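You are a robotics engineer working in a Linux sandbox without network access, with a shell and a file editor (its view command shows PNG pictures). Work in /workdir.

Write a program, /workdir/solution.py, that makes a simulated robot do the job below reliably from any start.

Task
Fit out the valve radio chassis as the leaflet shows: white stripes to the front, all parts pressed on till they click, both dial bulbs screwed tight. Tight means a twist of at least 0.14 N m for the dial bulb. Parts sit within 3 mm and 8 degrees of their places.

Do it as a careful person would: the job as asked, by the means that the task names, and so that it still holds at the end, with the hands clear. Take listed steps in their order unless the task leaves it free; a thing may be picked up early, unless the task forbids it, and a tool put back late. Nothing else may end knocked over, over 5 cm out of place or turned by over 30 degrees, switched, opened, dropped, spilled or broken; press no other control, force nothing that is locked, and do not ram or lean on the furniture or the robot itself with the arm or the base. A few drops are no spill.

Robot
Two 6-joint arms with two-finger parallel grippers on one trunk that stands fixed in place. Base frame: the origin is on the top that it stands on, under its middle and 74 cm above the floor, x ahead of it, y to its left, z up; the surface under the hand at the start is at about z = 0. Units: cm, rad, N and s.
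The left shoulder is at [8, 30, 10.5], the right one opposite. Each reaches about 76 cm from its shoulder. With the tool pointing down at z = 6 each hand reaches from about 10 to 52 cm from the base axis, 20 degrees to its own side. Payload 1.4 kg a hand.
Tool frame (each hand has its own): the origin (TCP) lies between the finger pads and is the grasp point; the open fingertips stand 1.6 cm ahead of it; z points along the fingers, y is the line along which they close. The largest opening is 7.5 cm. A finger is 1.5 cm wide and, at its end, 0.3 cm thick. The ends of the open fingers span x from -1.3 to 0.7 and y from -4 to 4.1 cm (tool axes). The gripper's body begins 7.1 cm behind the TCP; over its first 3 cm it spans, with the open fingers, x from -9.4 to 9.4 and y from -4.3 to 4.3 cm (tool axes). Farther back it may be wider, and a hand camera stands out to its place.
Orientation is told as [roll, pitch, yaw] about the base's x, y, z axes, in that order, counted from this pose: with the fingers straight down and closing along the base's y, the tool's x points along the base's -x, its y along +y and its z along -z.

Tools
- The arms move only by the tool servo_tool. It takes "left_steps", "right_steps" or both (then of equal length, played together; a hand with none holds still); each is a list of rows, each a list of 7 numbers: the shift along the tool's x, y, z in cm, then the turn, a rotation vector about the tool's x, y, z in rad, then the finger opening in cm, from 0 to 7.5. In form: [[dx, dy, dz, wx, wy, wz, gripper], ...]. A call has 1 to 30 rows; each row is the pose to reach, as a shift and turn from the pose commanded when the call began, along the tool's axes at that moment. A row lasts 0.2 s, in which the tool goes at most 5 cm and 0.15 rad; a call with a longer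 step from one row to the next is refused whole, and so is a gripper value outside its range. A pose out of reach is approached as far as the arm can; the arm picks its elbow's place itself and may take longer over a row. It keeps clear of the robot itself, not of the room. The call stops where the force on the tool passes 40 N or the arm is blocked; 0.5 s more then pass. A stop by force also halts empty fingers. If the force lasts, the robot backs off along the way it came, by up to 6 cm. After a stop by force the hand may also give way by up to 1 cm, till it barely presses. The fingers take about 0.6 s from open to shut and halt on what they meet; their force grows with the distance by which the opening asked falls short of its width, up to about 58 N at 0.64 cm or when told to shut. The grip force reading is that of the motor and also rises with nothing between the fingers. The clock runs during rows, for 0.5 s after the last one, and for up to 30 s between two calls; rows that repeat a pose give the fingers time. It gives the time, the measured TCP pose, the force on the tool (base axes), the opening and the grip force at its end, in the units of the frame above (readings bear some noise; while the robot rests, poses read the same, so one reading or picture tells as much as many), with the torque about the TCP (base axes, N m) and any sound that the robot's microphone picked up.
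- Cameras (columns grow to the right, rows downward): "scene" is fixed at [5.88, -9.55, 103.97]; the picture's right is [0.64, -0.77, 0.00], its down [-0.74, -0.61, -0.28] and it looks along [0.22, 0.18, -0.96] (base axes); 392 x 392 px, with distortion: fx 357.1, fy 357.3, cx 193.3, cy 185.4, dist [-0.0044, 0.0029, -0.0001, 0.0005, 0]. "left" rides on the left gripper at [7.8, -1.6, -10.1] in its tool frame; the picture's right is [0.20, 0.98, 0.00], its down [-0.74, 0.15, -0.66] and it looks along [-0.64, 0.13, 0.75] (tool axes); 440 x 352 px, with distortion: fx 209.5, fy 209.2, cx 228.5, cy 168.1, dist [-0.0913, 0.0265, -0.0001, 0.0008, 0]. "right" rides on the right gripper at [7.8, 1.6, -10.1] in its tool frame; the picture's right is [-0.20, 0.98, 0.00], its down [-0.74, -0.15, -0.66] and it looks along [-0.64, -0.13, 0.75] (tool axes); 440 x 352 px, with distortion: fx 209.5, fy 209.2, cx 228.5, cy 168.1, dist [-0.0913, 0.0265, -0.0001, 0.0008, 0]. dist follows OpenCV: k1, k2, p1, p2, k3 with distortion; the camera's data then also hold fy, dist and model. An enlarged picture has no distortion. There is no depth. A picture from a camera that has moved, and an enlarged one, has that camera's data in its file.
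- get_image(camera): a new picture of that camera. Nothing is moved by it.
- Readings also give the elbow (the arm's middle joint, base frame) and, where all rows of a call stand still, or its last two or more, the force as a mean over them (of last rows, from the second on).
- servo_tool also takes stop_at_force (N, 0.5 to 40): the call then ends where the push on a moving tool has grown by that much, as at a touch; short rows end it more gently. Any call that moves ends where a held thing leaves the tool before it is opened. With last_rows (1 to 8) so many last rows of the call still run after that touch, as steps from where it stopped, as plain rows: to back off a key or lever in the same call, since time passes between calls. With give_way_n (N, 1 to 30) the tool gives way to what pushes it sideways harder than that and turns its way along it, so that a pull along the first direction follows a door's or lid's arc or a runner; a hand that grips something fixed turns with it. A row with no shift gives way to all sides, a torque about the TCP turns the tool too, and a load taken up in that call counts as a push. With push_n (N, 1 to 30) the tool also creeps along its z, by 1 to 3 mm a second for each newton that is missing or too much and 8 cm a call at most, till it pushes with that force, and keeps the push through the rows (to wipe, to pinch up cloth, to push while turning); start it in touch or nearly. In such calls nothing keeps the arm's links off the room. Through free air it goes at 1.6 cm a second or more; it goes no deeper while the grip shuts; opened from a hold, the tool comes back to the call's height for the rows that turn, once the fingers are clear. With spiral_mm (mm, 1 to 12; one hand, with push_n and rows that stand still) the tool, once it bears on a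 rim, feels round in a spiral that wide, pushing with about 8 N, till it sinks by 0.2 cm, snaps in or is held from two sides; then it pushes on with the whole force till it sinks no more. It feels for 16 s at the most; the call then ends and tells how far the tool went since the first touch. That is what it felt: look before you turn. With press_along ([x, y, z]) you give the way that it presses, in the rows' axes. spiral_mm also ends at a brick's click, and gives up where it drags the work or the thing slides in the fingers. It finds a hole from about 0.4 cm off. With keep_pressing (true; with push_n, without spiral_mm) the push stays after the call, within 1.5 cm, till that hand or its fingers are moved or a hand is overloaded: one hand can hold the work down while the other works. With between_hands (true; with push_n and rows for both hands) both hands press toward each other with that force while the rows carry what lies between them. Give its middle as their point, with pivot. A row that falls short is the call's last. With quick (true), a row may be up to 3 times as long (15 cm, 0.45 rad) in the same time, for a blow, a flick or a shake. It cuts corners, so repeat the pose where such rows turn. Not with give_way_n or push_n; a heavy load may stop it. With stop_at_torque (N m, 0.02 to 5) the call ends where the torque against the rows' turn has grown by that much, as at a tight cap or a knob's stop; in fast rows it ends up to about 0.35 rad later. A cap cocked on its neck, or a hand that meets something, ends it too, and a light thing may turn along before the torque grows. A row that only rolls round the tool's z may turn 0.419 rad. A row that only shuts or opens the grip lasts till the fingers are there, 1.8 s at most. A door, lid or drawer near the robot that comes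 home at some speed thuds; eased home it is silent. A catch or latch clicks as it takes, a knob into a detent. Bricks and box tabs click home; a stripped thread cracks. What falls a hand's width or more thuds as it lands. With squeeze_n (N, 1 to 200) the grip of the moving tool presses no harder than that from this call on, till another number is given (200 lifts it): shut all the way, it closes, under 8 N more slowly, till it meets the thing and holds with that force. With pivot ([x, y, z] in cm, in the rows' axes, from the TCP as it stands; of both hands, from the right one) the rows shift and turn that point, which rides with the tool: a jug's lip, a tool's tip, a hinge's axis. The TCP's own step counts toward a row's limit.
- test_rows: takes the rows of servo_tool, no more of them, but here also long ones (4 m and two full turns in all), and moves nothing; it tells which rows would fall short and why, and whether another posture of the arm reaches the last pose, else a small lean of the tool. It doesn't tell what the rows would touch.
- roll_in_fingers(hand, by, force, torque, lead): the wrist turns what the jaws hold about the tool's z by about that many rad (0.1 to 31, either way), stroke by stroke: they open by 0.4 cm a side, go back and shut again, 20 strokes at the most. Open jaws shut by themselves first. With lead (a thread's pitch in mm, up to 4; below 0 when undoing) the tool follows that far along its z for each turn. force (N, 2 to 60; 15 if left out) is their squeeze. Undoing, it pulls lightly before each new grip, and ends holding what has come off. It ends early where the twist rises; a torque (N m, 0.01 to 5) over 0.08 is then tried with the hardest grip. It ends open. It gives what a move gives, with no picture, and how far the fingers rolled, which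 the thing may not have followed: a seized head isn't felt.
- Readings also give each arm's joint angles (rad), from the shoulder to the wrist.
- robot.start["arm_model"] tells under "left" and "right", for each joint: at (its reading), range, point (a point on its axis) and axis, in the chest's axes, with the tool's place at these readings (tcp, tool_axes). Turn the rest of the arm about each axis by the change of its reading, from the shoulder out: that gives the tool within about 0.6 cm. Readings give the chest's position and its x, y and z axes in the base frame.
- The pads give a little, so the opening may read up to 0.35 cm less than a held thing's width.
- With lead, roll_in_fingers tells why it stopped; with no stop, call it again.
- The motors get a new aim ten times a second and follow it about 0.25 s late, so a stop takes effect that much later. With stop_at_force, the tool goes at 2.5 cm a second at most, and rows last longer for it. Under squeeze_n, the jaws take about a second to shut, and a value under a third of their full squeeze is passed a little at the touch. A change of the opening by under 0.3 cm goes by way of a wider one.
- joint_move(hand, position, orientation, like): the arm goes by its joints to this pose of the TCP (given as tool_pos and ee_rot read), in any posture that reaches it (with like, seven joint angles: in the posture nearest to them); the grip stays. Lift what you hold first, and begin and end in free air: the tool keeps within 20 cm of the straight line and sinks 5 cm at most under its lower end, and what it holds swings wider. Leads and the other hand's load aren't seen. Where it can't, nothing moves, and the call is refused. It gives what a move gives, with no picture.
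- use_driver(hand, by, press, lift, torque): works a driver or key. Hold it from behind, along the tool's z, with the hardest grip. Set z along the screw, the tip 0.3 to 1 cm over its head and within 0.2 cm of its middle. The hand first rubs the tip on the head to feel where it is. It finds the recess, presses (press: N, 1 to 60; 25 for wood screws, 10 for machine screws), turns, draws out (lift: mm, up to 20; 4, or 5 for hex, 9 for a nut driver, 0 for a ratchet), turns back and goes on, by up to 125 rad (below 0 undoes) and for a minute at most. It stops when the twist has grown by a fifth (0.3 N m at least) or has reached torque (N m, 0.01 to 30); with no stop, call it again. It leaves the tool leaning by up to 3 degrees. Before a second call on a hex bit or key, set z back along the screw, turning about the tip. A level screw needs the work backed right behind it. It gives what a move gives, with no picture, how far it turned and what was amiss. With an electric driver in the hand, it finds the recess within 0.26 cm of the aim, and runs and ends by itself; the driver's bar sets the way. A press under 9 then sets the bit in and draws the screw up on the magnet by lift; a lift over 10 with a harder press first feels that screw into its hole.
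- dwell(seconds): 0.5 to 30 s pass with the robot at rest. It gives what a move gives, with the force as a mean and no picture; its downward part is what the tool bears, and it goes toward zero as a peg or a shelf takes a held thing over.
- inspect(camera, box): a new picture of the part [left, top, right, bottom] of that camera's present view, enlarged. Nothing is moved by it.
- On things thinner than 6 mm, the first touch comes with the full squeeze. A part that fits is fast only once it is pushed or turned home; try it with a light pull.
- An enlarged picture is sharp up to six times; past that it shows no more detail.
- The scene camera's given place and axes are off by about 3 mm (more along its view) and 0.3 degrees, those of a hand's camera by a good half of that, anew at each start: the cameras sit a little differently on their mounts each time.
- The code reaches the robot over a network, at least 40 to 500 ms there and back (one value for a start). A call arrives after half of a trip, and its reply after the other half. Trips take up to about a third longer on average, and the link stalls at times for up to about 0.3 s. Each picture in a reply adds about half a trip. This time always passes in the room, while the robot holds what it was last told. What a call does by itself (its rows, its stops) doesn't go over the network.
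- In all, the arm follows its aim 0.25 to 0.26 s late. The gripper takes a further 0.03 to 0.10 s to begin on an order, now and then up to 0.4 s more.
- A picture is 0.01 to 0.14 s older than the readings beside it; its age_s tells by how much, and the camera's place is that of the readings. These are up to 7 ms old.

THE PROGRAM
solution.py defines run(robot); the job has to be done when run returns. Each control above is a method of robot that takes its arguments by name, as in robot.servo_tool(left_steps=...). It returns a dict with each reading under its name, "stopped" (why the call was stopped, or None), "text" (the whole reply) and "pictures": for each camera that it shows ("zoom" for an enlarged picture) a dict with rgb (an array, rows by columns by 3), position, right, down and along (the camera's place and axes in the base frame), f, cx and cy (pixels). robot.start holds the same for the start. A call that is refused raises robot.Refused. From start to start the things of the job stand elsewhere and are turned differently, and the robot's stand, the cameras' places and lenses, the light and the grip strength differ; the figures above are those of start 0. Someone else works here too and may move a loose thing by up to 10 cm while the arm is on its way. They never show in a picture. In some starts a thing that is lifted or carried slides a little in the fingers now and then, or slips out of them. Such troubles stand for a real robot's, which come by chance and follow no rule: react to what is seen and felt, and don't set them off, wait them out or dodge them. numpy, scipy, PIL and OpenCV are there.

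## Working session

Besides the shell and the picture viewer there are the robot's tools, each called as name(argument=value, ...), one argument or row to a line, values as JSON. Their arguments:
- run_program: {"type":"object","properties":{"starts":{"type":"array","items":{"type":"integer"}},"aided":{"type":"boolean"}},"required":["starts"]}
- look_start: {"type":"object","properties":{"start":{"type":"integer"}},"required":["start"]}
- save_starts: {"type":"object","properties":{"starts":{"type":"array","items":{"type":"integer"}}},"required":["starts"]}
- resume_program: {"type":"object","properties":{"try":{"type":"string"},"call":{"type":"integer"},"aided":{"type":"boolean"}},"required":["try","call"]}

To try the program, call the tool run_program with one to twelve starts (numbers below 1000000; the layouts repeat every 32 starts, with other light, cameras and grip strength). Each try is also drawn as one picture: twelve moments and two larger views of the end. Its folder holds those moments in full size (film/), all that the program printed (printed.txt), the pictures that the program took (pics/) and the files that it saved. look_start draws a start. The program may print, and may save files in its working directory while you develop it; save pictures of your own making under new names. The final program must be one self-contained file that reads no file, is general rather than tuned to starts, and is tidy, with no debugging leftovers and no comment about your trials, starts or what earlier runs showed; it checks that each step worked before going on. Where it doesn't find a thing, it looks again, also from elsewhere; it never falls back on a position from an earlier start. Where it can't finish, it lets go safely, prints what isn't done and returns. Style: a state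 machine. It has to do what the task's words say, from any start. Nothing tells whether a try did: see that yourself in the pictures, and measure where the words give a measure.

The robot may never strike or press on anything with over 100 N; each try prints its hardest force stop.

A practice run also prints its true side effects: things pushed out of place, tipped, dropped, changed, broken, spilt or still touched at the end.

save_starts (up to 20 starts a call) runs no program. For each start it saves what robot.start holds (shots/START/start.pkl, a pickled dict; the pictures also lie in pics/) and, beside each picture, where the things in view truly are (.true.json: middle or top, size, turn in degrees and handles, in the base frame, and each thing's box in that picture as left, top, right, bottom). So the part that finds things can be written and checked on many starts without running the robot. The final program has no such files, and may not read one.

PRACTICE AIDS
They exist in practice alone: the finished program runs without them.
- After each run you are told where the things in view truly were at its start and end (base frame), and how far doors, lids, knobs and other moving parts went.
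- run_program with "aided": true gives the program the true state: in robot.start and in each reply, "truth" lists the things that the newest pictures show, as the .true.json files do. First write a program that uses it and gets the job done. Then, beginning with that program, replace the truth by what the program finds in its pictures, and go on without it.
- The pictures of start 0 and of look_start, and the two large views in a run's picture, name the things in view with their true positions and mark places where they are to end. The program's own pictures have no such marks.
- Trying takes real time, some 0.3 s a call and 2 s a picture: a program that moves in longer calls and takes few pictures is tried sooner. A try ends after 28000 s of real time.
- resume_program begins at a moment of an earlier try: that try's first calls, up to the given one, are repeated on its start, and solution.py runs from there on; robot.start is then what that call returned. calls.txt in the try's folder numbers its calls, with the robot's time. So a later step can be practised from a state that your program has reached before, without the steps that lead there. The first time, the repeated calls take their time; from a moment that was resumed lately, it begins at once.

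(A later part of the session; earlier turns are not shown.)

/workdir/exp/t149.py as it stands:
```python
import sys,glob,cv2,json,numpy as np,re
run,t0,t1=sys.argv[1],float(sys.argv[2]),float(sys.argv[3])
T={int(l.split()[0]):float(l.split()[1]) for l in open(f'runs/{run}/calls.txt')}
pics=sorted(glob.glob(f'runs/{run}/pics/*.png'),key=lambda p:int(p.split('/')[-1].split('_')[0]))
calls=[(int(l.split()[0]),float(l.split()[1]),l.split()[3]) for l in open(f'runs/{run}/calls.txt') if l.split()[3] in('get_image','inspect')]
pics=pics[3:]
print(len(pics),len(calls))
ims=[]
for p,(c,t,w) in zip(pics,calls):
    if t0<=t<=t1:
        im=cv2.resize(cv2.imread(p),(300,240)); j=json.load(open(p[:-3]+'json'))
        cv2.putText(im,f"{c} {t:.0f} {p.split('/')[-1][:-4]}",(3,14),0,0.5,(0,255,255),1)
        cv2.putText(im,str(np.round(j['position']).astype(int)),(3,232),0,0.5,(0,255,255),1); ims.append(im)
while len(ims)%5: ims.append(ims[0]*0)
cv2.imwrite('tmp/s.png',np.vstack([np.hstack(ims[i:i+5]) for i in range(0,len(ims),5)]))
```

```bash
cd /workdir && cat src/g_plan.py
```

```text
# ---------------------------------------------------------------- how to take a part to its seat
LEANS = np.radians([0, 10, 20, 30, 40, 44, 48, 55, 70, 90, 110, 130, 138])
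FINGER_PLAY, STOP_COST = 0.9, 1.5
SLACK = np.r_[np.full(TIP_BALLS, 0.12), np.full(2 * len(FINGER_BALLS) - TIP_BALLS, 0.25), np.full(len(BODY_BALLS) + 9, 0.6), 0.15]


class Grips:
    """Tool poses on a kind of part. The exact ones come first; the rough ones only serve to fetch it from where it lies."""

    def __init__(self, kind):
        ways = [(lean, height, back) for lean in np.r_[LEANS, -LEANS[1:]] for height in kind.heights for back in kind.backs]
        count, period = len(kind.widths), len(kind.widths) // kind.turns
        way, azimuth = np.divmod(np.arange(len(ways) * count), count)
        lean, height, back = np.array(ways)[way].T
        exact = pose(rot_z(azimuth * 2 * np.pi / count) @ rot_y(-lean) @ TOOL_DOWN, np.outer(height, EZ)) @ pose(p=np.outer(-back, EZ))
        rough, widths, openings, costs = self.rough(kind)
        self.exact = np.arange(len(exact))
        self.tools = np.concatenate([exact, rough])
        self.pinches = np.r_[np.outer(height, EZ), rough[:, :3, 3]]
        self.widths = np.r_[kind.widths[azimuth], widths]
        self.openings = np.r_[kind.widths[azimuth] + FINGER_PLAY, openings]
        self.costs = np.r_[0.3 * (back - kind.backs[0]), costs]
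        # Grips that the part's symmetry makes alike share a key.
        self.keys = np.r_[way * period + azimuth % period, len(ways) * period + np.arange(len(rough))]

    @staticmethod
    def rough(kind, count=15000):
        rng = np.random.default_rng(0)
        centres, across, widths = (np.array(column)[np.arange(count) % len(column)] for column in zip(*kind.pinches))
        across = across * rng.choice([-1, 1], (count, 1))
        tilt, skew, cant, side = rng.uniform(-1, 1, (4, count)) * [[1.0], [0.45], [0.4], [0.3]]
        back, play = rng.uniform(0.3, 1.35, count), rng.uniform(0.5, np.minimum(7.4 - widths, 2.0))
        # Some come steeply from one side with the very fingertips, for a round part at the end of the arm's reach.
        flat = (across[:, 2] != 0) | (kind.turns == 2)
        steep = ~flat & (rng.random(count) < 0.4)
        cant = np.where(steep, 0.5 * np.sign(cant) + 0.6 * cant, np.where(flat, 0.37, 1) * cant)
        tilt, back = np.where(steep, [0.4 * tilt, 0.87 + 0.35 * back], [tilt, back])
        upright = np.stack([np.cross(across, EX), across, np.tile(EX, (count, 1))], -1)
        R = upright @ rot(np.outer(cant, EX)) @ rot_z(skew) @ rot_y(tilt)
        tools = pose(R, centres) @ pose(p=np.c_[np.zeros(count), side, -back])
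        own = Room(placed(kind.bulk, pose(p=20 * EZ)))
        gaps = own.clearance(moved_balls(shifted(tools, 20 * EZ), fingers_at(widths + play))).min(-1)
        costs = 0.6 + 1.5 * np.abs(skew) + 0.4 * back + np.exp(-np.maximum(gaps, 0) / 0.2) + 2 * (widths > 5) + 3 * steep
        return (column[gaps > 0.12] for column in (tools, widths, widths + play, costs))


grips_on = lru_cache(None)(Grips)


class Holds:
    """All the ways in which the hands can hold a part at some places with some of its grips, each with its cost."""

    def __init__(self, kind, places, among, rise, rooms, push=0.0):
        grips = grips_on(kind)
        ups = places[:, 2, :3].astype(np.float32)
        sideways, upward = (ups @ grips.tools[among, :3, axis].T.astype(np.float32) for axis in (1, 2))
        level = (np.abs(sideways) < 0.2) | (among >= len(grips.exact))
        free_below = (places[:, 2, 3:] > SOCKET_TOP) | (len(places) == 1)
        pairs = np.argwhere(level & (upward < np.where(free_below, -0.05, -0.55)))
        found = [np.zeros((0, 10))]
        for number, (arm, room) in enumerate(rooms.items()):
            for chunk in np.array_split(pairs, 1 + len(pairs) // 3000):
                place, grip = chunk[:, 0], among[chunk[:, 1]]
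                tools = places[place] @ grips.tools[grip]
                near = inverse(arm.side, tools)[1] > -0.2
                place, grip, tools = place[near], grip[near], tools[near]
                q, margin = arm.solve(tools)
                margin = np.minimum(margin, arm.solve(shifted(tools, rise * EZ))[1])
                place, grip, tools, q, margin = (column[margin > 0.025] for column in (place, grip, tools, q, margin))
                gaps = arm.clearance(room, q, grips.openings[grip], T=shifted(tools, -0.015 * push * EZ)) - SLACK
                if push:
                    gaps[:, -1] = np.minimum(gaps[:, -1], arm.guard(q + arm.give(q, places[place, :3, 3], push)))
                gap = gaps.min(-1)
                cost = (grips.costs[grip] + 0.9 * np.arccos(np.minimum(-tools[:, 2, 2], 1)) + 2 * np.abs(tools[:, 2, 1])
                        + 0.3 * np.abs(q[:, 4]) + 0.08 * np.abs(q[:, 5]) + np.exp(-margin / 0.08) + np.exp(-np.maximum(gap, -1) / 0.25)
                        + 4 * np.exp(-np.maximum(gaps[:, -1], -1) / 0.6) + arm.shyness(q)
                        + (3 if push else 2) * np.exp((0.5 - np.maximum(q[:, 2], 0.4)) / 0.18))
                found.append(np.c_[place, grip, np.full(len(q), number), cost, q][gap > -0.25])
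        found = np.vstack(found)
        self.place, self.grip, self.arm = found[:, :3].T.astype(int)
        self.places, self.cost, self.q = places, found[:, 3], found[:, 4:]
        self.key, self.key_count = 2 * grips.keys[self.grip] + self.arm, 2 * grips.keys.max() + 2

    def least_by_key(self, costs):
        least = np.full(self.key_count, np.inf)
        np.minimum.at(least, self.key, costs)
        return least

    def least_by_place(self, costs):
        least = np.full(len(self.places), np.inf)
        np.minimum.at(least, self.place, costs)
        return least


def free_spots(part, bench, count=14):
    """Open places on the mat, handy for both arms if may be."""
    cells = bench.cells(2.5)
    size = max(part.kind.radius, (part.kind.top + part.kind.tail) / 2) + 1.5
    inside = (apply(inv(bench.chassis), cells)[:, 1] < 34 - size) & (cells[:, 0] > size - 2) & (np.linalg.norm(cells, axis=1) > 14)
    cells = cells[inside & (bench.level(cells) == 0)] * (1, 1, 0)
    around = cells[:, None] + np.vstack([share * size * circle(12) for share in (0, 0.5, 1)]) + 1.2 * EZ
    cells = cells[Room(bench.bulk(part)).clearance(np.dstack([around, np.zeros(around.shape[:2])])).min(1) > 0.9]
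    reach = np.array([np.linalg.norm(cells - base, axis=1) for base in ARM_BASE.values()])
    costs, spots = np.abs(reach - 34).min(0) + 0.3 * np.clip(reach.max(0) - 45, 0, 15), []
    while len(spots) < count and np.isfinite(costs.min(initial=np.inf)):
        spots.append(cells[np.argmin(costs)])
        costs[np.linalg.norm(cells - spots[-1], axis=1) < 5.5] = np.inf
    return np.array(spots).reshape(-1, 3)


def resting_places(part, bench, lying):
    """Poses in which the part can be put down, and for each the plank in whose holes it then sits, if any."""
    kind, spots, room = part.kind, free_spots(part, bench)[:, None], Room(bench.bulk(part))
    turns = pose(rot_z(np.arange(6) * np.pi / 3))[:6 if kind.turns == 1 else 1]
    places = list(shifted(kind.rests(True) @ turns, spots).reshape(-1, 4, 4)) if kind.stands else []
    if lying:
        places += list(shifted(kind.rests(False), spots).reshape(-1, 4, 4))
    if kind in BLOCKS or lying and len(spots) < 6:
        # A part that lies high can be taken from low down, and so be stood up with less lean.
        size = (kind.top + kind.tail) / 2 + 0.9
        around = np.c_[np.vstack([share * size * circle(12) + EZ for share in (0, 0.5, 1)]), np.zeros(36)]
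        tops = [apply(thing.T, grid(-12, 12, 0, 0, 6, BOARD_TOP)) for thing in bench.furniture if thing.kind.top]
        for spot in np.vstack(tops + [apply(bench.chassis, (7.4, -13.0, TRANSFORMER_TOP))] * (kind in BLOCKS)):
            if room.clearance(np.r_[spot + 4 * EZ, 3.5]) > 0 and room.clearance(around + np.r_[spot, 0]).min() > 0.5:
                places += list(shifted(kind.rests(False), spot))
    planks = [None] * len(places)
    footprint = np.c_[np.vstack([share * kind.radius * circle(8) + 1.4 * EZ for share in (0.3, 1)]), np.zeros(16)]
    for plank in (thing for thing in bench.furniture if thing.kind is kind.holes[0]):
        for T in plank.T @ pose(p=[(x, y, BOARD_TOP) for x, y in kind.holes[1]]):
            if room.clearance(moved_balls(T, footprint)).min() > 0.3:
                places, planks = places + list(T @ turns), planks + [plank] * len(turns)
    return np.array(places).reshape(-1, 4, 4), planks


class Plan:
    """Ways to take a part to its seat, at once or by putting it down between grips; with no seat, out of the way."""

    def __init__(self, part, seat, bench, rooms):
        self.part, self.seat, self.bench, self.rooms, self.arms = part, seat, bench, rooms, list(rooms)
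        kind = part.kind
        self.grips = grips_on(kind)
        among = self.grips.exact if part.upright() else np.arange(len(self.grips.tools))
        self.starts = Holds(kind, part.T[None], among, kind.lift, rooms)
        seats = np.reshape([] if seat is None else seat, (-1, 4, 4))
        self.seats = Holds(kind, seats, self.grips.exact, kind.rise + 0.4, rooms, 0.7 * kind.push)
        self.stops, self.planks, self.stop_costs = None, [], None
        self.direct = bool(kind.stripe is None or part.stripe_seen)
        self.finishing = self.seats.least_by_key(self.seats.cost)
        self.costs = self.starts.cost + (self.finishing[self.starts.key] if self.direct else np.inf)
        if len(self.costs) and self.costs.min() > 3.5:
            self.costs = np.minimum(self.costs, self.starts.cost + self.weigh_stops()[self.starts.key])
        self.cost = self.costs.min(initial=np.inf)

    def weigh_stops(self):
        """For each way of holding: the least cost of going on by way of a stop."""
        kind, (places, self.planks) = self.part.kind, resting_places(self.part, self.bench, not self.part.upright())
        among = np.union1d(self.grips.exact, self.starts.grip[np.argsort(self.starts.cost)[:30]])
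        stops = self.stops = Holds(kind, places, among, kind.lift, self.rooms)
        direct = (places[stops.place, 2, 2] > 0.7) | (kind.stripe is None)
        stopping = np.full(stops.key_count, np.inf)
        for _ in range(3):
            onward = np.minimum(np.where(direct, self.finishing[stops.key], np.inf), stopping[stops.key])
            value = stops.least_by_place(stops.cost + onward) if self.seat is not None else self.nuisance(places)
            self.stop_costs = stops.cost + STOP_COST + value[stops.place]
            stopping = stops.least_by_key(self.stop_costs)
        return stopping

    def nuisance(self, places):
        """How much the part would still be in the way at these places."""
        return 20 * np.exp(-np.linalg.norm(places[:, :2, 3] - self.part.T[:2, 3], axis=1) / 4) + 2 * (places[:, 2, 2] < 0.7)

    def picks(self):
        """The best ways to take hold of the part, unlike one another: arm and number of the grip."""
        starts, costs = self.starts, self.costs.copy()
        for _ in range(min(np.isfinite(costs).sum(), 30)):
            k = np.argmin(costs)
            if costs[k] > self.cost + 3:
                return
            yield self.arms[starts.arm[k]], starts.grip[k]
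            costs += 0.7 * kinship(starts.q, starts.q[k], 0.3) * (starts.arm == starts.arm[k])
            costs[k] = np.inf

    def goals(self, arm, grip):
        """The best poses to take the part to in this grip; each with whether it is the seat, and with its plank."""
        key, offers = 2 * self.grips.keys[grip] + self.arms.index(arm), []
        for holds in [self.seats] * self.direct + [self.stops] * (self.stops is not None):
            seated = holds is self.seats
            costs = holds.cost if seated else self.stop_costs
            for k in np.flatnonzero((holds.key == key) & np.isfinite(costs)):
                T = holds.places[holds.place[k]] @ self.grips.tools[holds.grip[k]] @ inv(self.grips.tools[grip])
                shyness = arm.shyness(arm.solve(T @ self.grips.tools[grip])[0]) if arm.troubles else 0
                offers.append((costs[k] + shyness, T, seated, None if seated else self.planks[holds.place[k]]))
        return [offer[1:] for offer in sorted(offers, key=lambda offer: offer[0])[:12]]

    def refuges(self, arm, grip):
        """Poses in which the part can be put down in this grip, whatever may come next; told as goals are."""
        kind = self.part.kind
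        places, planks = resting_places(self.part, self.bench, LIES[0] in USUAL[kind][2])
        holds = Holds(kind, places, np.array([grip]), kind.lift, {arm: self.rooms[arm]})
        for k in holds.place[np.argsort(holds.cost)[:6]]:
            yield places[k], False, planks[k]
```

```bash
cd /workdir && python exp/t149.py 040_start101 640 960 && cp tmp/s.png tmp/s1.png; sed -n '186,232p' runs/040_start101/calls.txt | tr '\n' ';'; echo; grep -n -A22 "^def bulb" src/c_models.py; sed -n 49,64p src/c_models.py; ls -t exp | head -5; cat build.sh; cat exp/$(ls -t exp | grep -v t149 | head -1) | head -40; grep -v "s test_rows$\|s servo_tool$\|s get_image$\|s inspect$\|s joint_move$" runs/040_start103/calls.txt | head
```

```text
239 239
186 344.6 s inspect;187 348.0 s servo_tool;188 348.8 s servo_tool;189 349.6 s servo_tool;190 350.5 s servo_tool;191 351.3 s servo_tool;192 351.5 s inspect;193 353.5 s servo_tool;194 354.3 s servo_tool;195 355.1 s servo_tool;196 356.0 s servo_tool;197 356.9 s servo_tool;198 360.2 s servo_tool;199 366.4 s servo_tool;200 368.5 s servo_tool;201 369.3 s servo_tool;202 370.1 s servo_tool;203 371.0 s servo_tool;204 372.0 s servo_tool;205 372.2 s inspect;206 373.8 s servo_tool;207 374.6 s servo_tool;208 375.5 s servo_tool;209 376.3 s servo_tool;210 377.2 s servo_tool;211 380.4 s servo_tool;212 386.7 s servo_tool;213 388.8 s servo_tool;214 389.6 s servo_tool;215 390.5 s servo_tool;216 391.3 s servo_tool;217 392.1 s servo_tool;218 392.3 s inspect;219 394.3 s servo_tool;220 395.1 s servo_tool;221 395.9 s servo_tool;222 396.8 s servo_tool;223 397.6 s servo_tool;224 401.6 s servo_tool;225 407.9 s servo_tool;226 408.9 s servo_tool;227 409.1 s test_rows;228 410.9 s servo_tool;229 411.1 s test_rows;230 414.4 s servo_tool;231 415.2 s joint_move;232 415.3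 s inspect;
240:def bulb(name, colour):
241-    s = Shape()
242-    s.lathe(0, 0, [(0.46, -0.9, None, False), (0.46, 0, None, None)], sides=16)
243-    s.lathe(0, 0, [(0.45, 0, None, False), (0.75, 0.45, None, False), (0.75, 1.6, None, False), (0.55, 2.08, None, False),
244-                   (0.2, 2.3, None, False)])
245-    s.band(0.75, [1.2], colour)
246-    s.lid(0.4, 2.15, colour)
247-    s.band(0.46, [-0.5], BRASS)
248-    kind = Kind(name, s, colour, 1.2, [(0.46, 0), (0.75, 2.3)], 0.9, [1.3], [0.8, 1.0, 1.2])
249-    kind.stands, kind.holes, kind.entry = False, (BOARD, BULB_HOLES), 0.72
250-    return kind
251-
252-
253-def block(name, colour):
254-    s = Shape()
255-    s.rounded_box((-0.8, -1.6, 0), (0.8, 1.6, 1.94), 0.21, colour)
256-    add_pins(s, [(0, 0.95), (0, -0.95)], 0.19, 1.5, 0.5)
257-    for y in (0.95, -0.95):
258-        s.disc(0, y, 1.95, 0.19, BRASS, colour)
259-    s.tint([(0, y, z) for y in (0.95, -0.95) for z in (-0.6, -1.1)], EX, METAL)
260-    s.tint([(0, y, z) for y in (0.95, -0.95) for z in (-0.6, -1.1)], -EX, METAL)
261-    for side in (1, -1):
262-        s.tint([(0.8 * side, y, z) for y in (-1.1, 0, 1.1) for z in (0.45, 1.45)], side * EX, colour)
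        s.disc(BACK_ROW, y, SOCKET_TOP, 0.48, BLACK, CHARCOAL, 0.5)
        bulk.append(post_at(BACK_ROW, y, 1.7, DECK, SOCKET_TOP))
    for side in (1, -1):
        low, high = (FRONT_ROW - 1.0, 14 * side - 1.8, DECK), (FRONT_ROW + 1.0, 14 * side + 1.8, SOCKET_TOP)
        s.box(low, high, CHARCOAL)
        for dy in (0.95, -0.95):
            s.disc(FRONT_ROW, 14 * side + dy, SOCKET_TOP, 0.32, BLACK, CHARCOAL, 0.5)
        s.lathe(FRONT_ROW, 9.6 * side, [(0.83, DECK, None, None), (0.83, HOLDER_TOP, None, True)])
        s.disc(FRONT_ROW, 9.6 * side, HOLDER_TOP, 0.5, None, None)
        bulk += [block_at(low, high), post_at(FRONT_ROW, 9.6 * side, 0.8, DECK, HOLDER_TOP)]
    for y in (4.9, 0, -4.9):
        s.lathe(FRONT_ROW, y, [(0.28, 4.7, BRASS, None), (0.28, 5.6, BRASS, False)], sides=16)
        bulk += [post_at(FRONT_ROW, y, 0.3, DECK, 5.7), post_at(FRONT_ROW, y, 0.7, DECK, 4.6)]
    return s.done(), bulk


dbg.py
t153.py
r84b.py
t152.py
t151.py
cd /workdir; cat src/[a-h]_*.py exp/dbg.py "$@" > solution.py


# ---- development logging
import pickle,time,sys
np.set_printoptions(precision=2,suppress=True,linewidth=190)
OUT=open('out.txt','w',buffering=1); LOGF=open('log.pk','wb'); NOW=dict(clock=0,n=0,state='',view=None,truth=None,call=0)
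def say(*a): print(*a,file=OUT)
def dump(**d): pickle.dump(d,LOGF); LOGF.flush()
def deg(d): return np.asarray(d)*[1,1,1,57.3,57.3,57.3]
def snapshot(f):
    b=f.bench
    return dict(chassis=b.chassis,furniture=[(FURNITURE.index(t.kind),t.T) for t in b.furniture],parts=[(t.kind.name,t.T,t.fitted) for t in b.parts],
                arms=[dict(errors=a.errors,doubt=a.doubt,joints=a.joints,gain=a.gain,width=a.width) for a in f.arms])
def flush_view():
    if NOW['view']:
        v,d=NOW['view']; NOW['view']=None
        dump(name=d.pop('state'),png=cv2.imencode('.png',v.rgb)[1],camera=v.camera,focal=v.focal,centre=v.centre,dist=v.dist,blockers=v.blockers.bodies,gain=v.gain,**d)
class Spy:
    def __init__(s,robot): s.robot=robot; s.start=robot.start; s.Refused=robot.Refused
    def __getattr__(s,name):
        def call(**kw):
            flush_view(); r=getattr(s.robot,name)(**kw); NOW['call']+=1; NOW['clock']=r.get('clock',NOW['clock'])
            if name in('get_image','inspect'): NOW['truth']=r.get('truth')
            extra=[l for l in r['text'].split('\n') if l and not l.startswith(('clock','left_','right_','chest','pictur','left joints','right joints','truth'))] if name not in('get_image','inspect','test_rows') else 0
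            if 'left_joint angles' in r: dump(name='call',call=NOW['call'],what=name,state=NOW['state'],kw=kw,r={k:v for k,v in r.items() if k not in('pictures','truth','text')})
            extra=extra and [l for l in extra if 'joints allow' not in l and 'stops so far' not in l]
            if extra: say('      !',NOW['clock'],extra)
            return r
        return call
_look=Arm.look
def look(s,*a,**k):
    v=_look(s,*a,**k); NOW['n']+=1; NOW['view']=(v,dict(state=NOW['state'],n=NOW['n'],side=s.side,joints=s.joints,truth=NOW['truth'],fits=[])); return v
Arm.look=look
_learn=Arm.learn
def learn(s,fit,T,*a):
    say('      learn %.2f n%d s%.1f'%(fit.score,fit.count,fit.surprise),deg(difference(fit.T,T))); return _learn(s,fit,T,*a)
Arm.learn=learn
_route=route
def route(arm,room,goal,*a):
    r=_route(arm,room,goal,*a)
```

View /workdir/tmp/s1.png

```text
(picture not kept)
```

```bash
cd /workdir && python exp/t149.py 040_start103 1440 1660 && cp tmp/s.png tmp/s2.png
```

```text
189 189
```

View /workdir/tmp/s2.png

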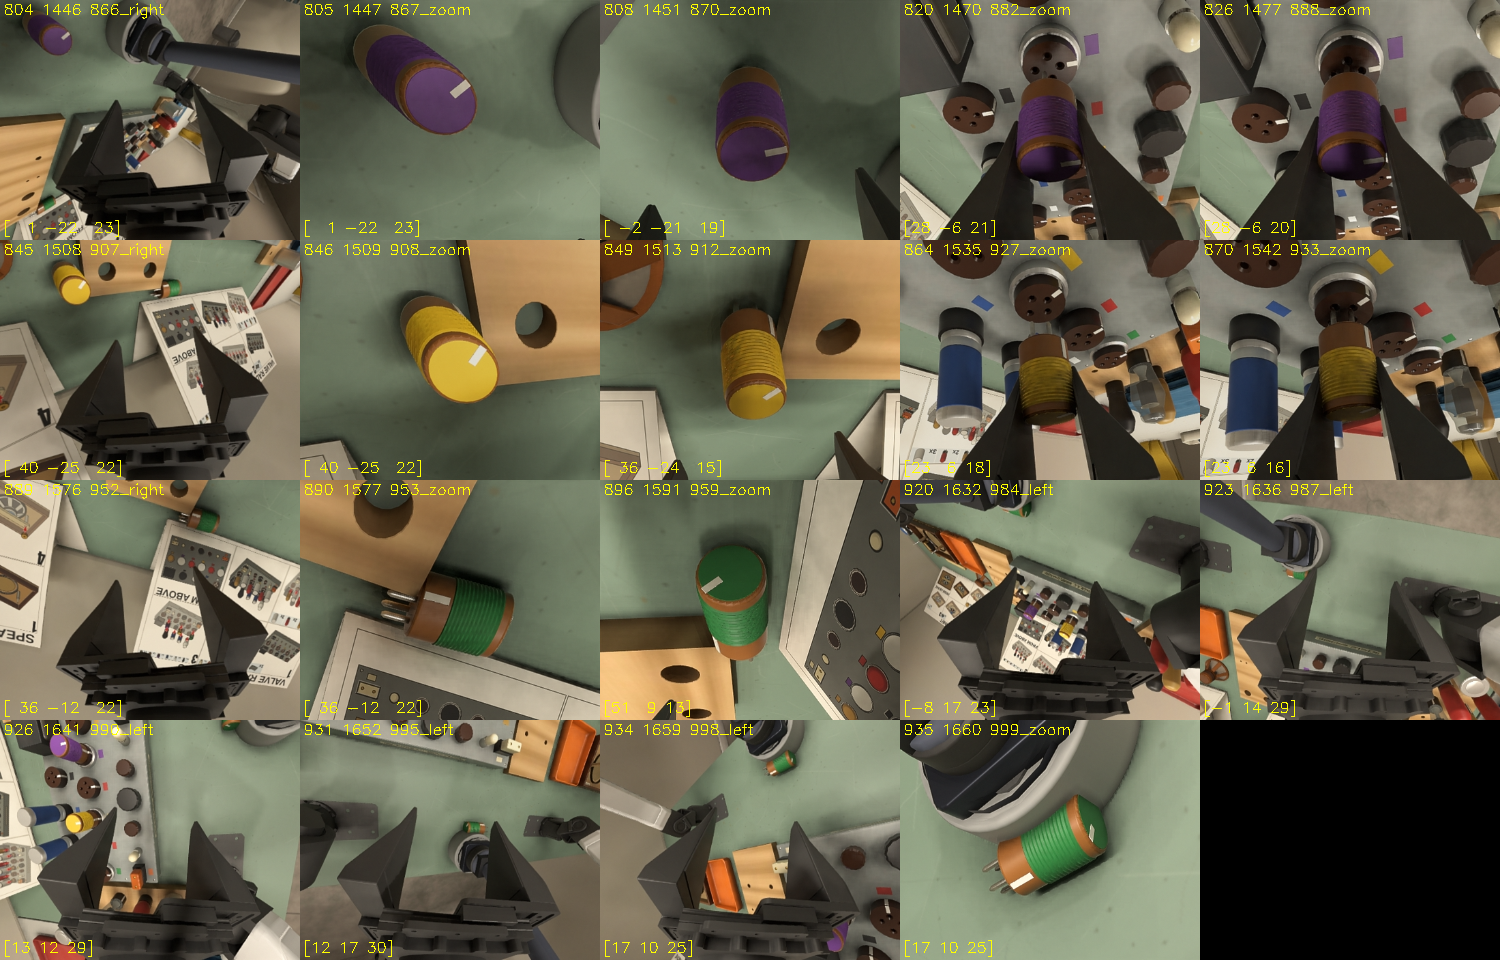

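```bash
cd /workdir && cat exp/r84b.py; sed -n '41,200p' exp/dbg.py; grep -n "^def \|^class \|    def " src/f_bench.py; sed -n '/^def locate/,/^def [a-z_]*(/p' src/f_bench.py; sed -n '/^def seek_parts/,/^def [a-z_]*(/p' src/f_bench.py
```

```text
_pf=Fitter.plan_for
Fitter.plan_for=lambda s,part,seat: Plan(part,seat,s.bench,{a:s.room(a,part) for a in s.arms})
_picks=Plan.picks
def picks(s):
    s.costs=np.where(s.starts.arm==1,s.costs,np.inf); s.cost=s.costs.min(); return _picks(s)
Plan.picks=picks
def probe(s):
    arm=s.arm; low=shifted(s.origin@inv(s.hold),0.4*EZ); here=low
    def to(T):
        arm.glide(arm.solve(blend(arm.hand(),T,np.linspace(0,1,6)))[0],0.15,rest=2); return (arm.hand()[:3,3]-low[:3,3]).round(2),arm.force,arm.width
    for k in range(7):
        here=shifted(low,k*np.array([1.0,1.3,0]))
        say('at',k,to(here)); r=to(shifted(here,1.7*EZ)); say('   up',r)
        t=s.robot.get_image(camera='right').get('truth'); say('   ',[x for x in (t['things'] if isinstance(t,dict) else t) if 'capac' in str(x)])
        if r[0][2]>1.4:
            say('   up',to(shifted(here,3.2*EZ))); say('   up',to(shifted(here,4.7*EZ))); to(here); break
    s.let_go(s.held_width+FINGER_PLAY)
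    return State.DONE
Fitter.carry=probe
    if r is None: say('      no route',arm.side,arm.joints,goal); dump(name='noroute',side=arm.side,joints=arm.joints,goal=goal,args=a,errors=arm.errors,room=room.__dict__)
    return r
_sc=Fitter.sight_chassis
def sc(s,*a,**k):
    r=_sc(s,*a,**k)
    if not r: say('      chassis not seen, view',NOW['n'])
    return r
Fitter.sight_chassis=sc
def tilt(T): return np.degrees([np.arctan2(T[1,0],T[0,0]),np.arccos(np.clip(T[2,2],-1,1))])
def wrap(cls,name,after):
    f=getattr(cls,name)
    def g(s,*a,**k):
        r=f(s,*a,**k); after(s,r,*a,**k); return r
    setattr(cls,name,g)
def off(s):
    d=deg(difference(s.arm.hand()@s.hold,s.target())); return 'off %s F %s w %.2f'%(d,s.arm.force,s.arm.width)
wrap(Fitter,'lower',lambda s,r,*a,**k: say('    lower',np.array(a),off(s)) if len(a)>1 else 0)
wrap(Fitter,'align',lambda s,r,*a: say('    align',np.array(a),off(s)))
wrap(Fitter,'stir',lambda s,r,*a: say('    stir',np.array(a),off(s)))
wrap(Fitter,'sight_load',lambda s,r,v: (say('    load',deg(difference(s.hold,s.first_hold))),NOW['view'] and NOW['view'][1]['fits'].append((s.part.kind.name,s.arm.hand()@s.hold))))
wrap(Fitter,'sight_thing',lambda s,r,t,*a: (say('    thing',t.kind.name,r,t.T[:3,3],tilt(t.T)),NOW['view'] and NOW['view'][1]['fits'].append((t.kind.name,t.T))))
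wrap(Fitter,'sight_chassis',lambda s,r,*a: NOW['view'] and NOW['view'][1]['fits'].append(('chassis',s.bench.chassis)))
wrap(Fitter,'follow_chassis',lambda s,r: say('    follow chassis',r,s.bench.chassis[:3,3]))
wrap(Fitter,'sits',lambda s,r,v,w: (say('    sits',r),NOW['view'] and NOW['view'][1]['fits'].append((s.part.kind.name,s.part.T))))
wrap(Fitter,'plan_for',lambda s,r,part,seat: say('    plan',part.kind.name,'cost %.2f'%r.cost,'stops' if r.stops else 'direct',len(r.starts.cost),len(r.seats.cost)))
wrap(Fitter,'approach',lambda s,r: say('    pick',s.arm.side,s.grip_number,'of',len(s.course.grips.exact),'z',(s.part.T@s.course.grips.tools[s.grip_number])[:3,2]))
wrap(Fitter,'carry',lambda s,r: say('    goal',s.seated,s.plank and s.plank.kind.name,s.target()[:3,3],tilt(s.target()),'q',s.arm.joints))
wrap(Fitter,'come_down',lambda s,r,q,o: say('    down',deg(difference(s.arm.hand(),s.arm.hand(q))),s.arm.force))
wrap(Fitter,'press',lambda s,r: say('    pressed',s.arm.snapped,off(s)))
wrap(Fitter,'check',lambda s,r: s.task.done or say('    FAILED',s.task.kind.name))
wrap(Fitter,'survey',lambda s,r: [say('    found',t.kind.name,t.T[:3,3],tilt(t.T)) for t in s.bench.things()])
wrap(Arm,'grip',lambda s,r,*a: say('    grip',a,s.width))
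wrap(Arm,'glide',lambda s,r,path,speed,push=0,*a,**k: say('    twist %.2f'%s.twist,'z %.2f'%s.hand()[2,3]) if NOW['state']=='screw' and push else 0)
_fit_shape=fit_shape
def fit_shape(shape,*a,**k):
    r=_fit_shape(shape,*a,**k); who=sys._getframe(1).f_code.co_name
    if who in('sight_load','sits'): say('      %s %.2f n%d s%.1f'%(who,r.score,r.count,r.surprise),deg(difference(r.T,a[0])))
    return r
_search_shape=search_shape
def search_shape(shape,*a,**k):
    r=_search_shape(shape,*a,**k); who=sys._getframe(1).f_code.co_name
    if who!='sight_chassis' or r.score<.33 or r.surprise>2.3: say('      search %s %.2f n%d s%.1f'%(who,r.score,r.count,r.surprise),'view',NOW['n'])
    return r
_stripe_turn=stripe_turn
def stripe_turn(*a):
    r=_stripe_turn(*a); say('    stripe',r,'view',NOW['n']); return r
def spy_state(name):
    f=getattr(Fitter,name)
    def g(s):
        NOW['state']=name; task=getattr(s,'task',None)
        say('%s %s t%.0f call %d view %d cpu %.0f'%(name.upper(),task.kind.name if task else '',NOW['clock'],NOW['call'],NOW['n'],time.process_time()))
        if name in('choose','finish','search'): flush_view(); dump(name='snap',state=name,call=NOW['call'],**snapshot(s))
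        try: return f(s)
        except Exception as e: say('   ##',repr(e)); raise
    setattr(Fitter,name,g)
for st in State:
    if hasattr(Fitter,st.name.lower()): spy_state(st.name.lower())
def run(robot):
    f=Fitter(Spy(robot)); import os; n=int(os.getcwd().split('start')[-1])
    if n in ONLY: f.tasks=[t for t in f.tasks if any(w in t.kind.name for w in ONLY[n].split())]
    try: f.run()
    except Exception:
        import traceback; say('CRASH',traceback.format_exc()); print('CRASH')
    finally: flush_view()
MOST_MISHAPS=10; ONLY={}
wrap(Arm,'allowed',lambda s,r,q: say('    allowed',r,'%.1f'%guard_gap(s.side,q),q) if guard_gap(s.side,q)<=1 else 0)
wrap(Fitter,'release',lambda s,r: say('    DONE',s.task.kind.name) if s.task.done else 0)
wrap(Fitter,'screw',lambda s,r: say('    DONE',s.task.kind.name) if s.task.done else 0)
wrap(Fitter,'grip',lambda s,r: say('    lifted F',s.arm.force))
wrap(Fitter,'search',lambda s,r: say('    missing',[k.name for k in set(KIT) if s.bench.missing(k)]))
_pins_side=pins_side
def pins_side(*a):
    r=_pins_side(*a); say('    pins',r,'view',NOW['n']); return r
_shift=Bench.shift
def shift(s,thing,T,but=None):
    if thing.kind in(BOARD,RACK) and np.linalg.norm(difference(T,thing.T)*[1,1,1,15,15,15])>.9: say('    plank moved',thing.kind.name,deg(difference(T,thing.T)))
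    _shift(s,thing,T,but)
Bench.shift=shift
def _keep_force(s,r,reply): s.force=np.array(reply.get(s.side+"_mean force",reply[s.side+"_force"]))
wrap(Arm,'read',_keep_force)
wrap(Fitter,'draw_clear',lambda s,r,h: say('    drawn',r,s.arm.force) if r.any() else 0)
13:class Thing:
14:    def __init__(self, kind, T):
18:    def middle(self):
21:    def upright(self):
24:    def ends(self):
28:class Bench:
29:    def __init__(self):
33:    def things(self, skip=None):
36:    def bulk(self, skip=None):
46:    def solids(self, skip=None, chassis=True):
50:    def level(self, points, rim=0.0):
57:    def within(self, points):
62:    def cells(self, step):
70:    def holes_for(self, kind):
76:    def free_for(self, kind, poses):
82:    def plank_under(self, kind, T):
87:    def shift(self, thing, T, but=None):
94:    def missing(self, kind):
99:def seek_chassis(view):
112:def seek_furniture(kind, views, bench):
128:def white_balance(views, bench):
136:def hunches(kind, view, bench, blockers, rests):
162:def colour_share(kind, poses, views, blockers=None):
175:def resting(T, shift, tilt=0.02):
181:def unlikely(kind, T):
186:def swivelled(T, middle):
191:def appraise(kind, fit, view, blockers, least=0.0):
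201:def best_turn(kind, T, view, blockers):
212:def confirm(kind, T, views, blockers):
230:def candidates(kind, views, bench, anywhere):
259:def seek_parts(views, bench, anywhere=False):
268:def levelled(kind, T):
276:def at_depths(T, view):
281:def locate(part, view, bench, doubt):
286:    def best(groups, tilt):
307:def pins_side(T, view, blockers):
315:def stripe_turn(part, view, blockers):
def locate(part, view, bench, doubt):
    """Finds a part in a close picture: as it is thought to rest or, failing that, in any other way about there."""
    kind, T, blockers, room = part.kind, part.T, bench.solids(part), Room(bench.bulk(part))
    reach = min(1.6 * view.focal[0] / np.linalg.norm(part.middle() - view.camera[:3, 3]), 90)

    def best(groups, tilt):
        fits = [search_shape(kind.shape, group, view, doubt + resting(group[0], 0.8, tilt), reach, blockers, count=300) for group in groups]
        for fit in fits:
            appraise(kind, fit, view, blockers, 0.7 * (fit.score > 0.43 and (part.handled or kind not in LOOKALIKES)))
            if fit.T[2, 2] < 0.8 and room.clearance(np.r_[apply(fit.T, kind.top / 2 * EZ), kind.lying[2, 3]]) < -0.45:
                fit.score *= 0.6
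        return max(fits, key=Fit.merit)

    same = [at_depths(T, view)] if part.upright() else np.split(swivelled(T, part.middle()), 2)
    fit = best(same, 0.02)
    if fit.score < 0.3 or unlikely(kind, T):
        balls = moved_balls(T, kind.balls)
        ground = max(bench.level(part.middle()[None])[0], (balls[:, 2] - balls[:, 3]).min())
        stances = (False, True)[:1 + (kind in bench.dropped)] if kind in BLOCKS else (not part.upright(),)
        ways = [kind.rests(upright) for upright in stances]
        others = [group for way in ways for group in np.array_split(way, max(len(way) // 12, 1))]
        other = best(same + [shifted(group, part.middle() * (1, 1, 0) + ground * EZ) for group in others], 0.2)
        fit = other if other.merit() > 1.2 * fit.merit() or unlikely(kind, T) else fit
    return fit


def pins_side(T, view, blockers):
def seek_parts(views, bench, anywhere=False):
    """Adds to the bench the missing parts that the pictures show: first the plain cases, then those that are left."""
    for least in (0.33, 0.2) if anywhere else (0.33, 0.14):
        found = [(kind, fit) for kind in filter(bench.missing, KINDS) for fit in candidates(kind, views, bench, anywhere)]
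        for kind, fit in sorted(found, key=lambda pair: -pair[1].score):
            if fit.score > least and bench.missing(kind) and bench.free_for(kind, fit.T[None])[0]:
                bench.parts.append(Thing(kind, fit.T))


def levelled(kind, T):
```

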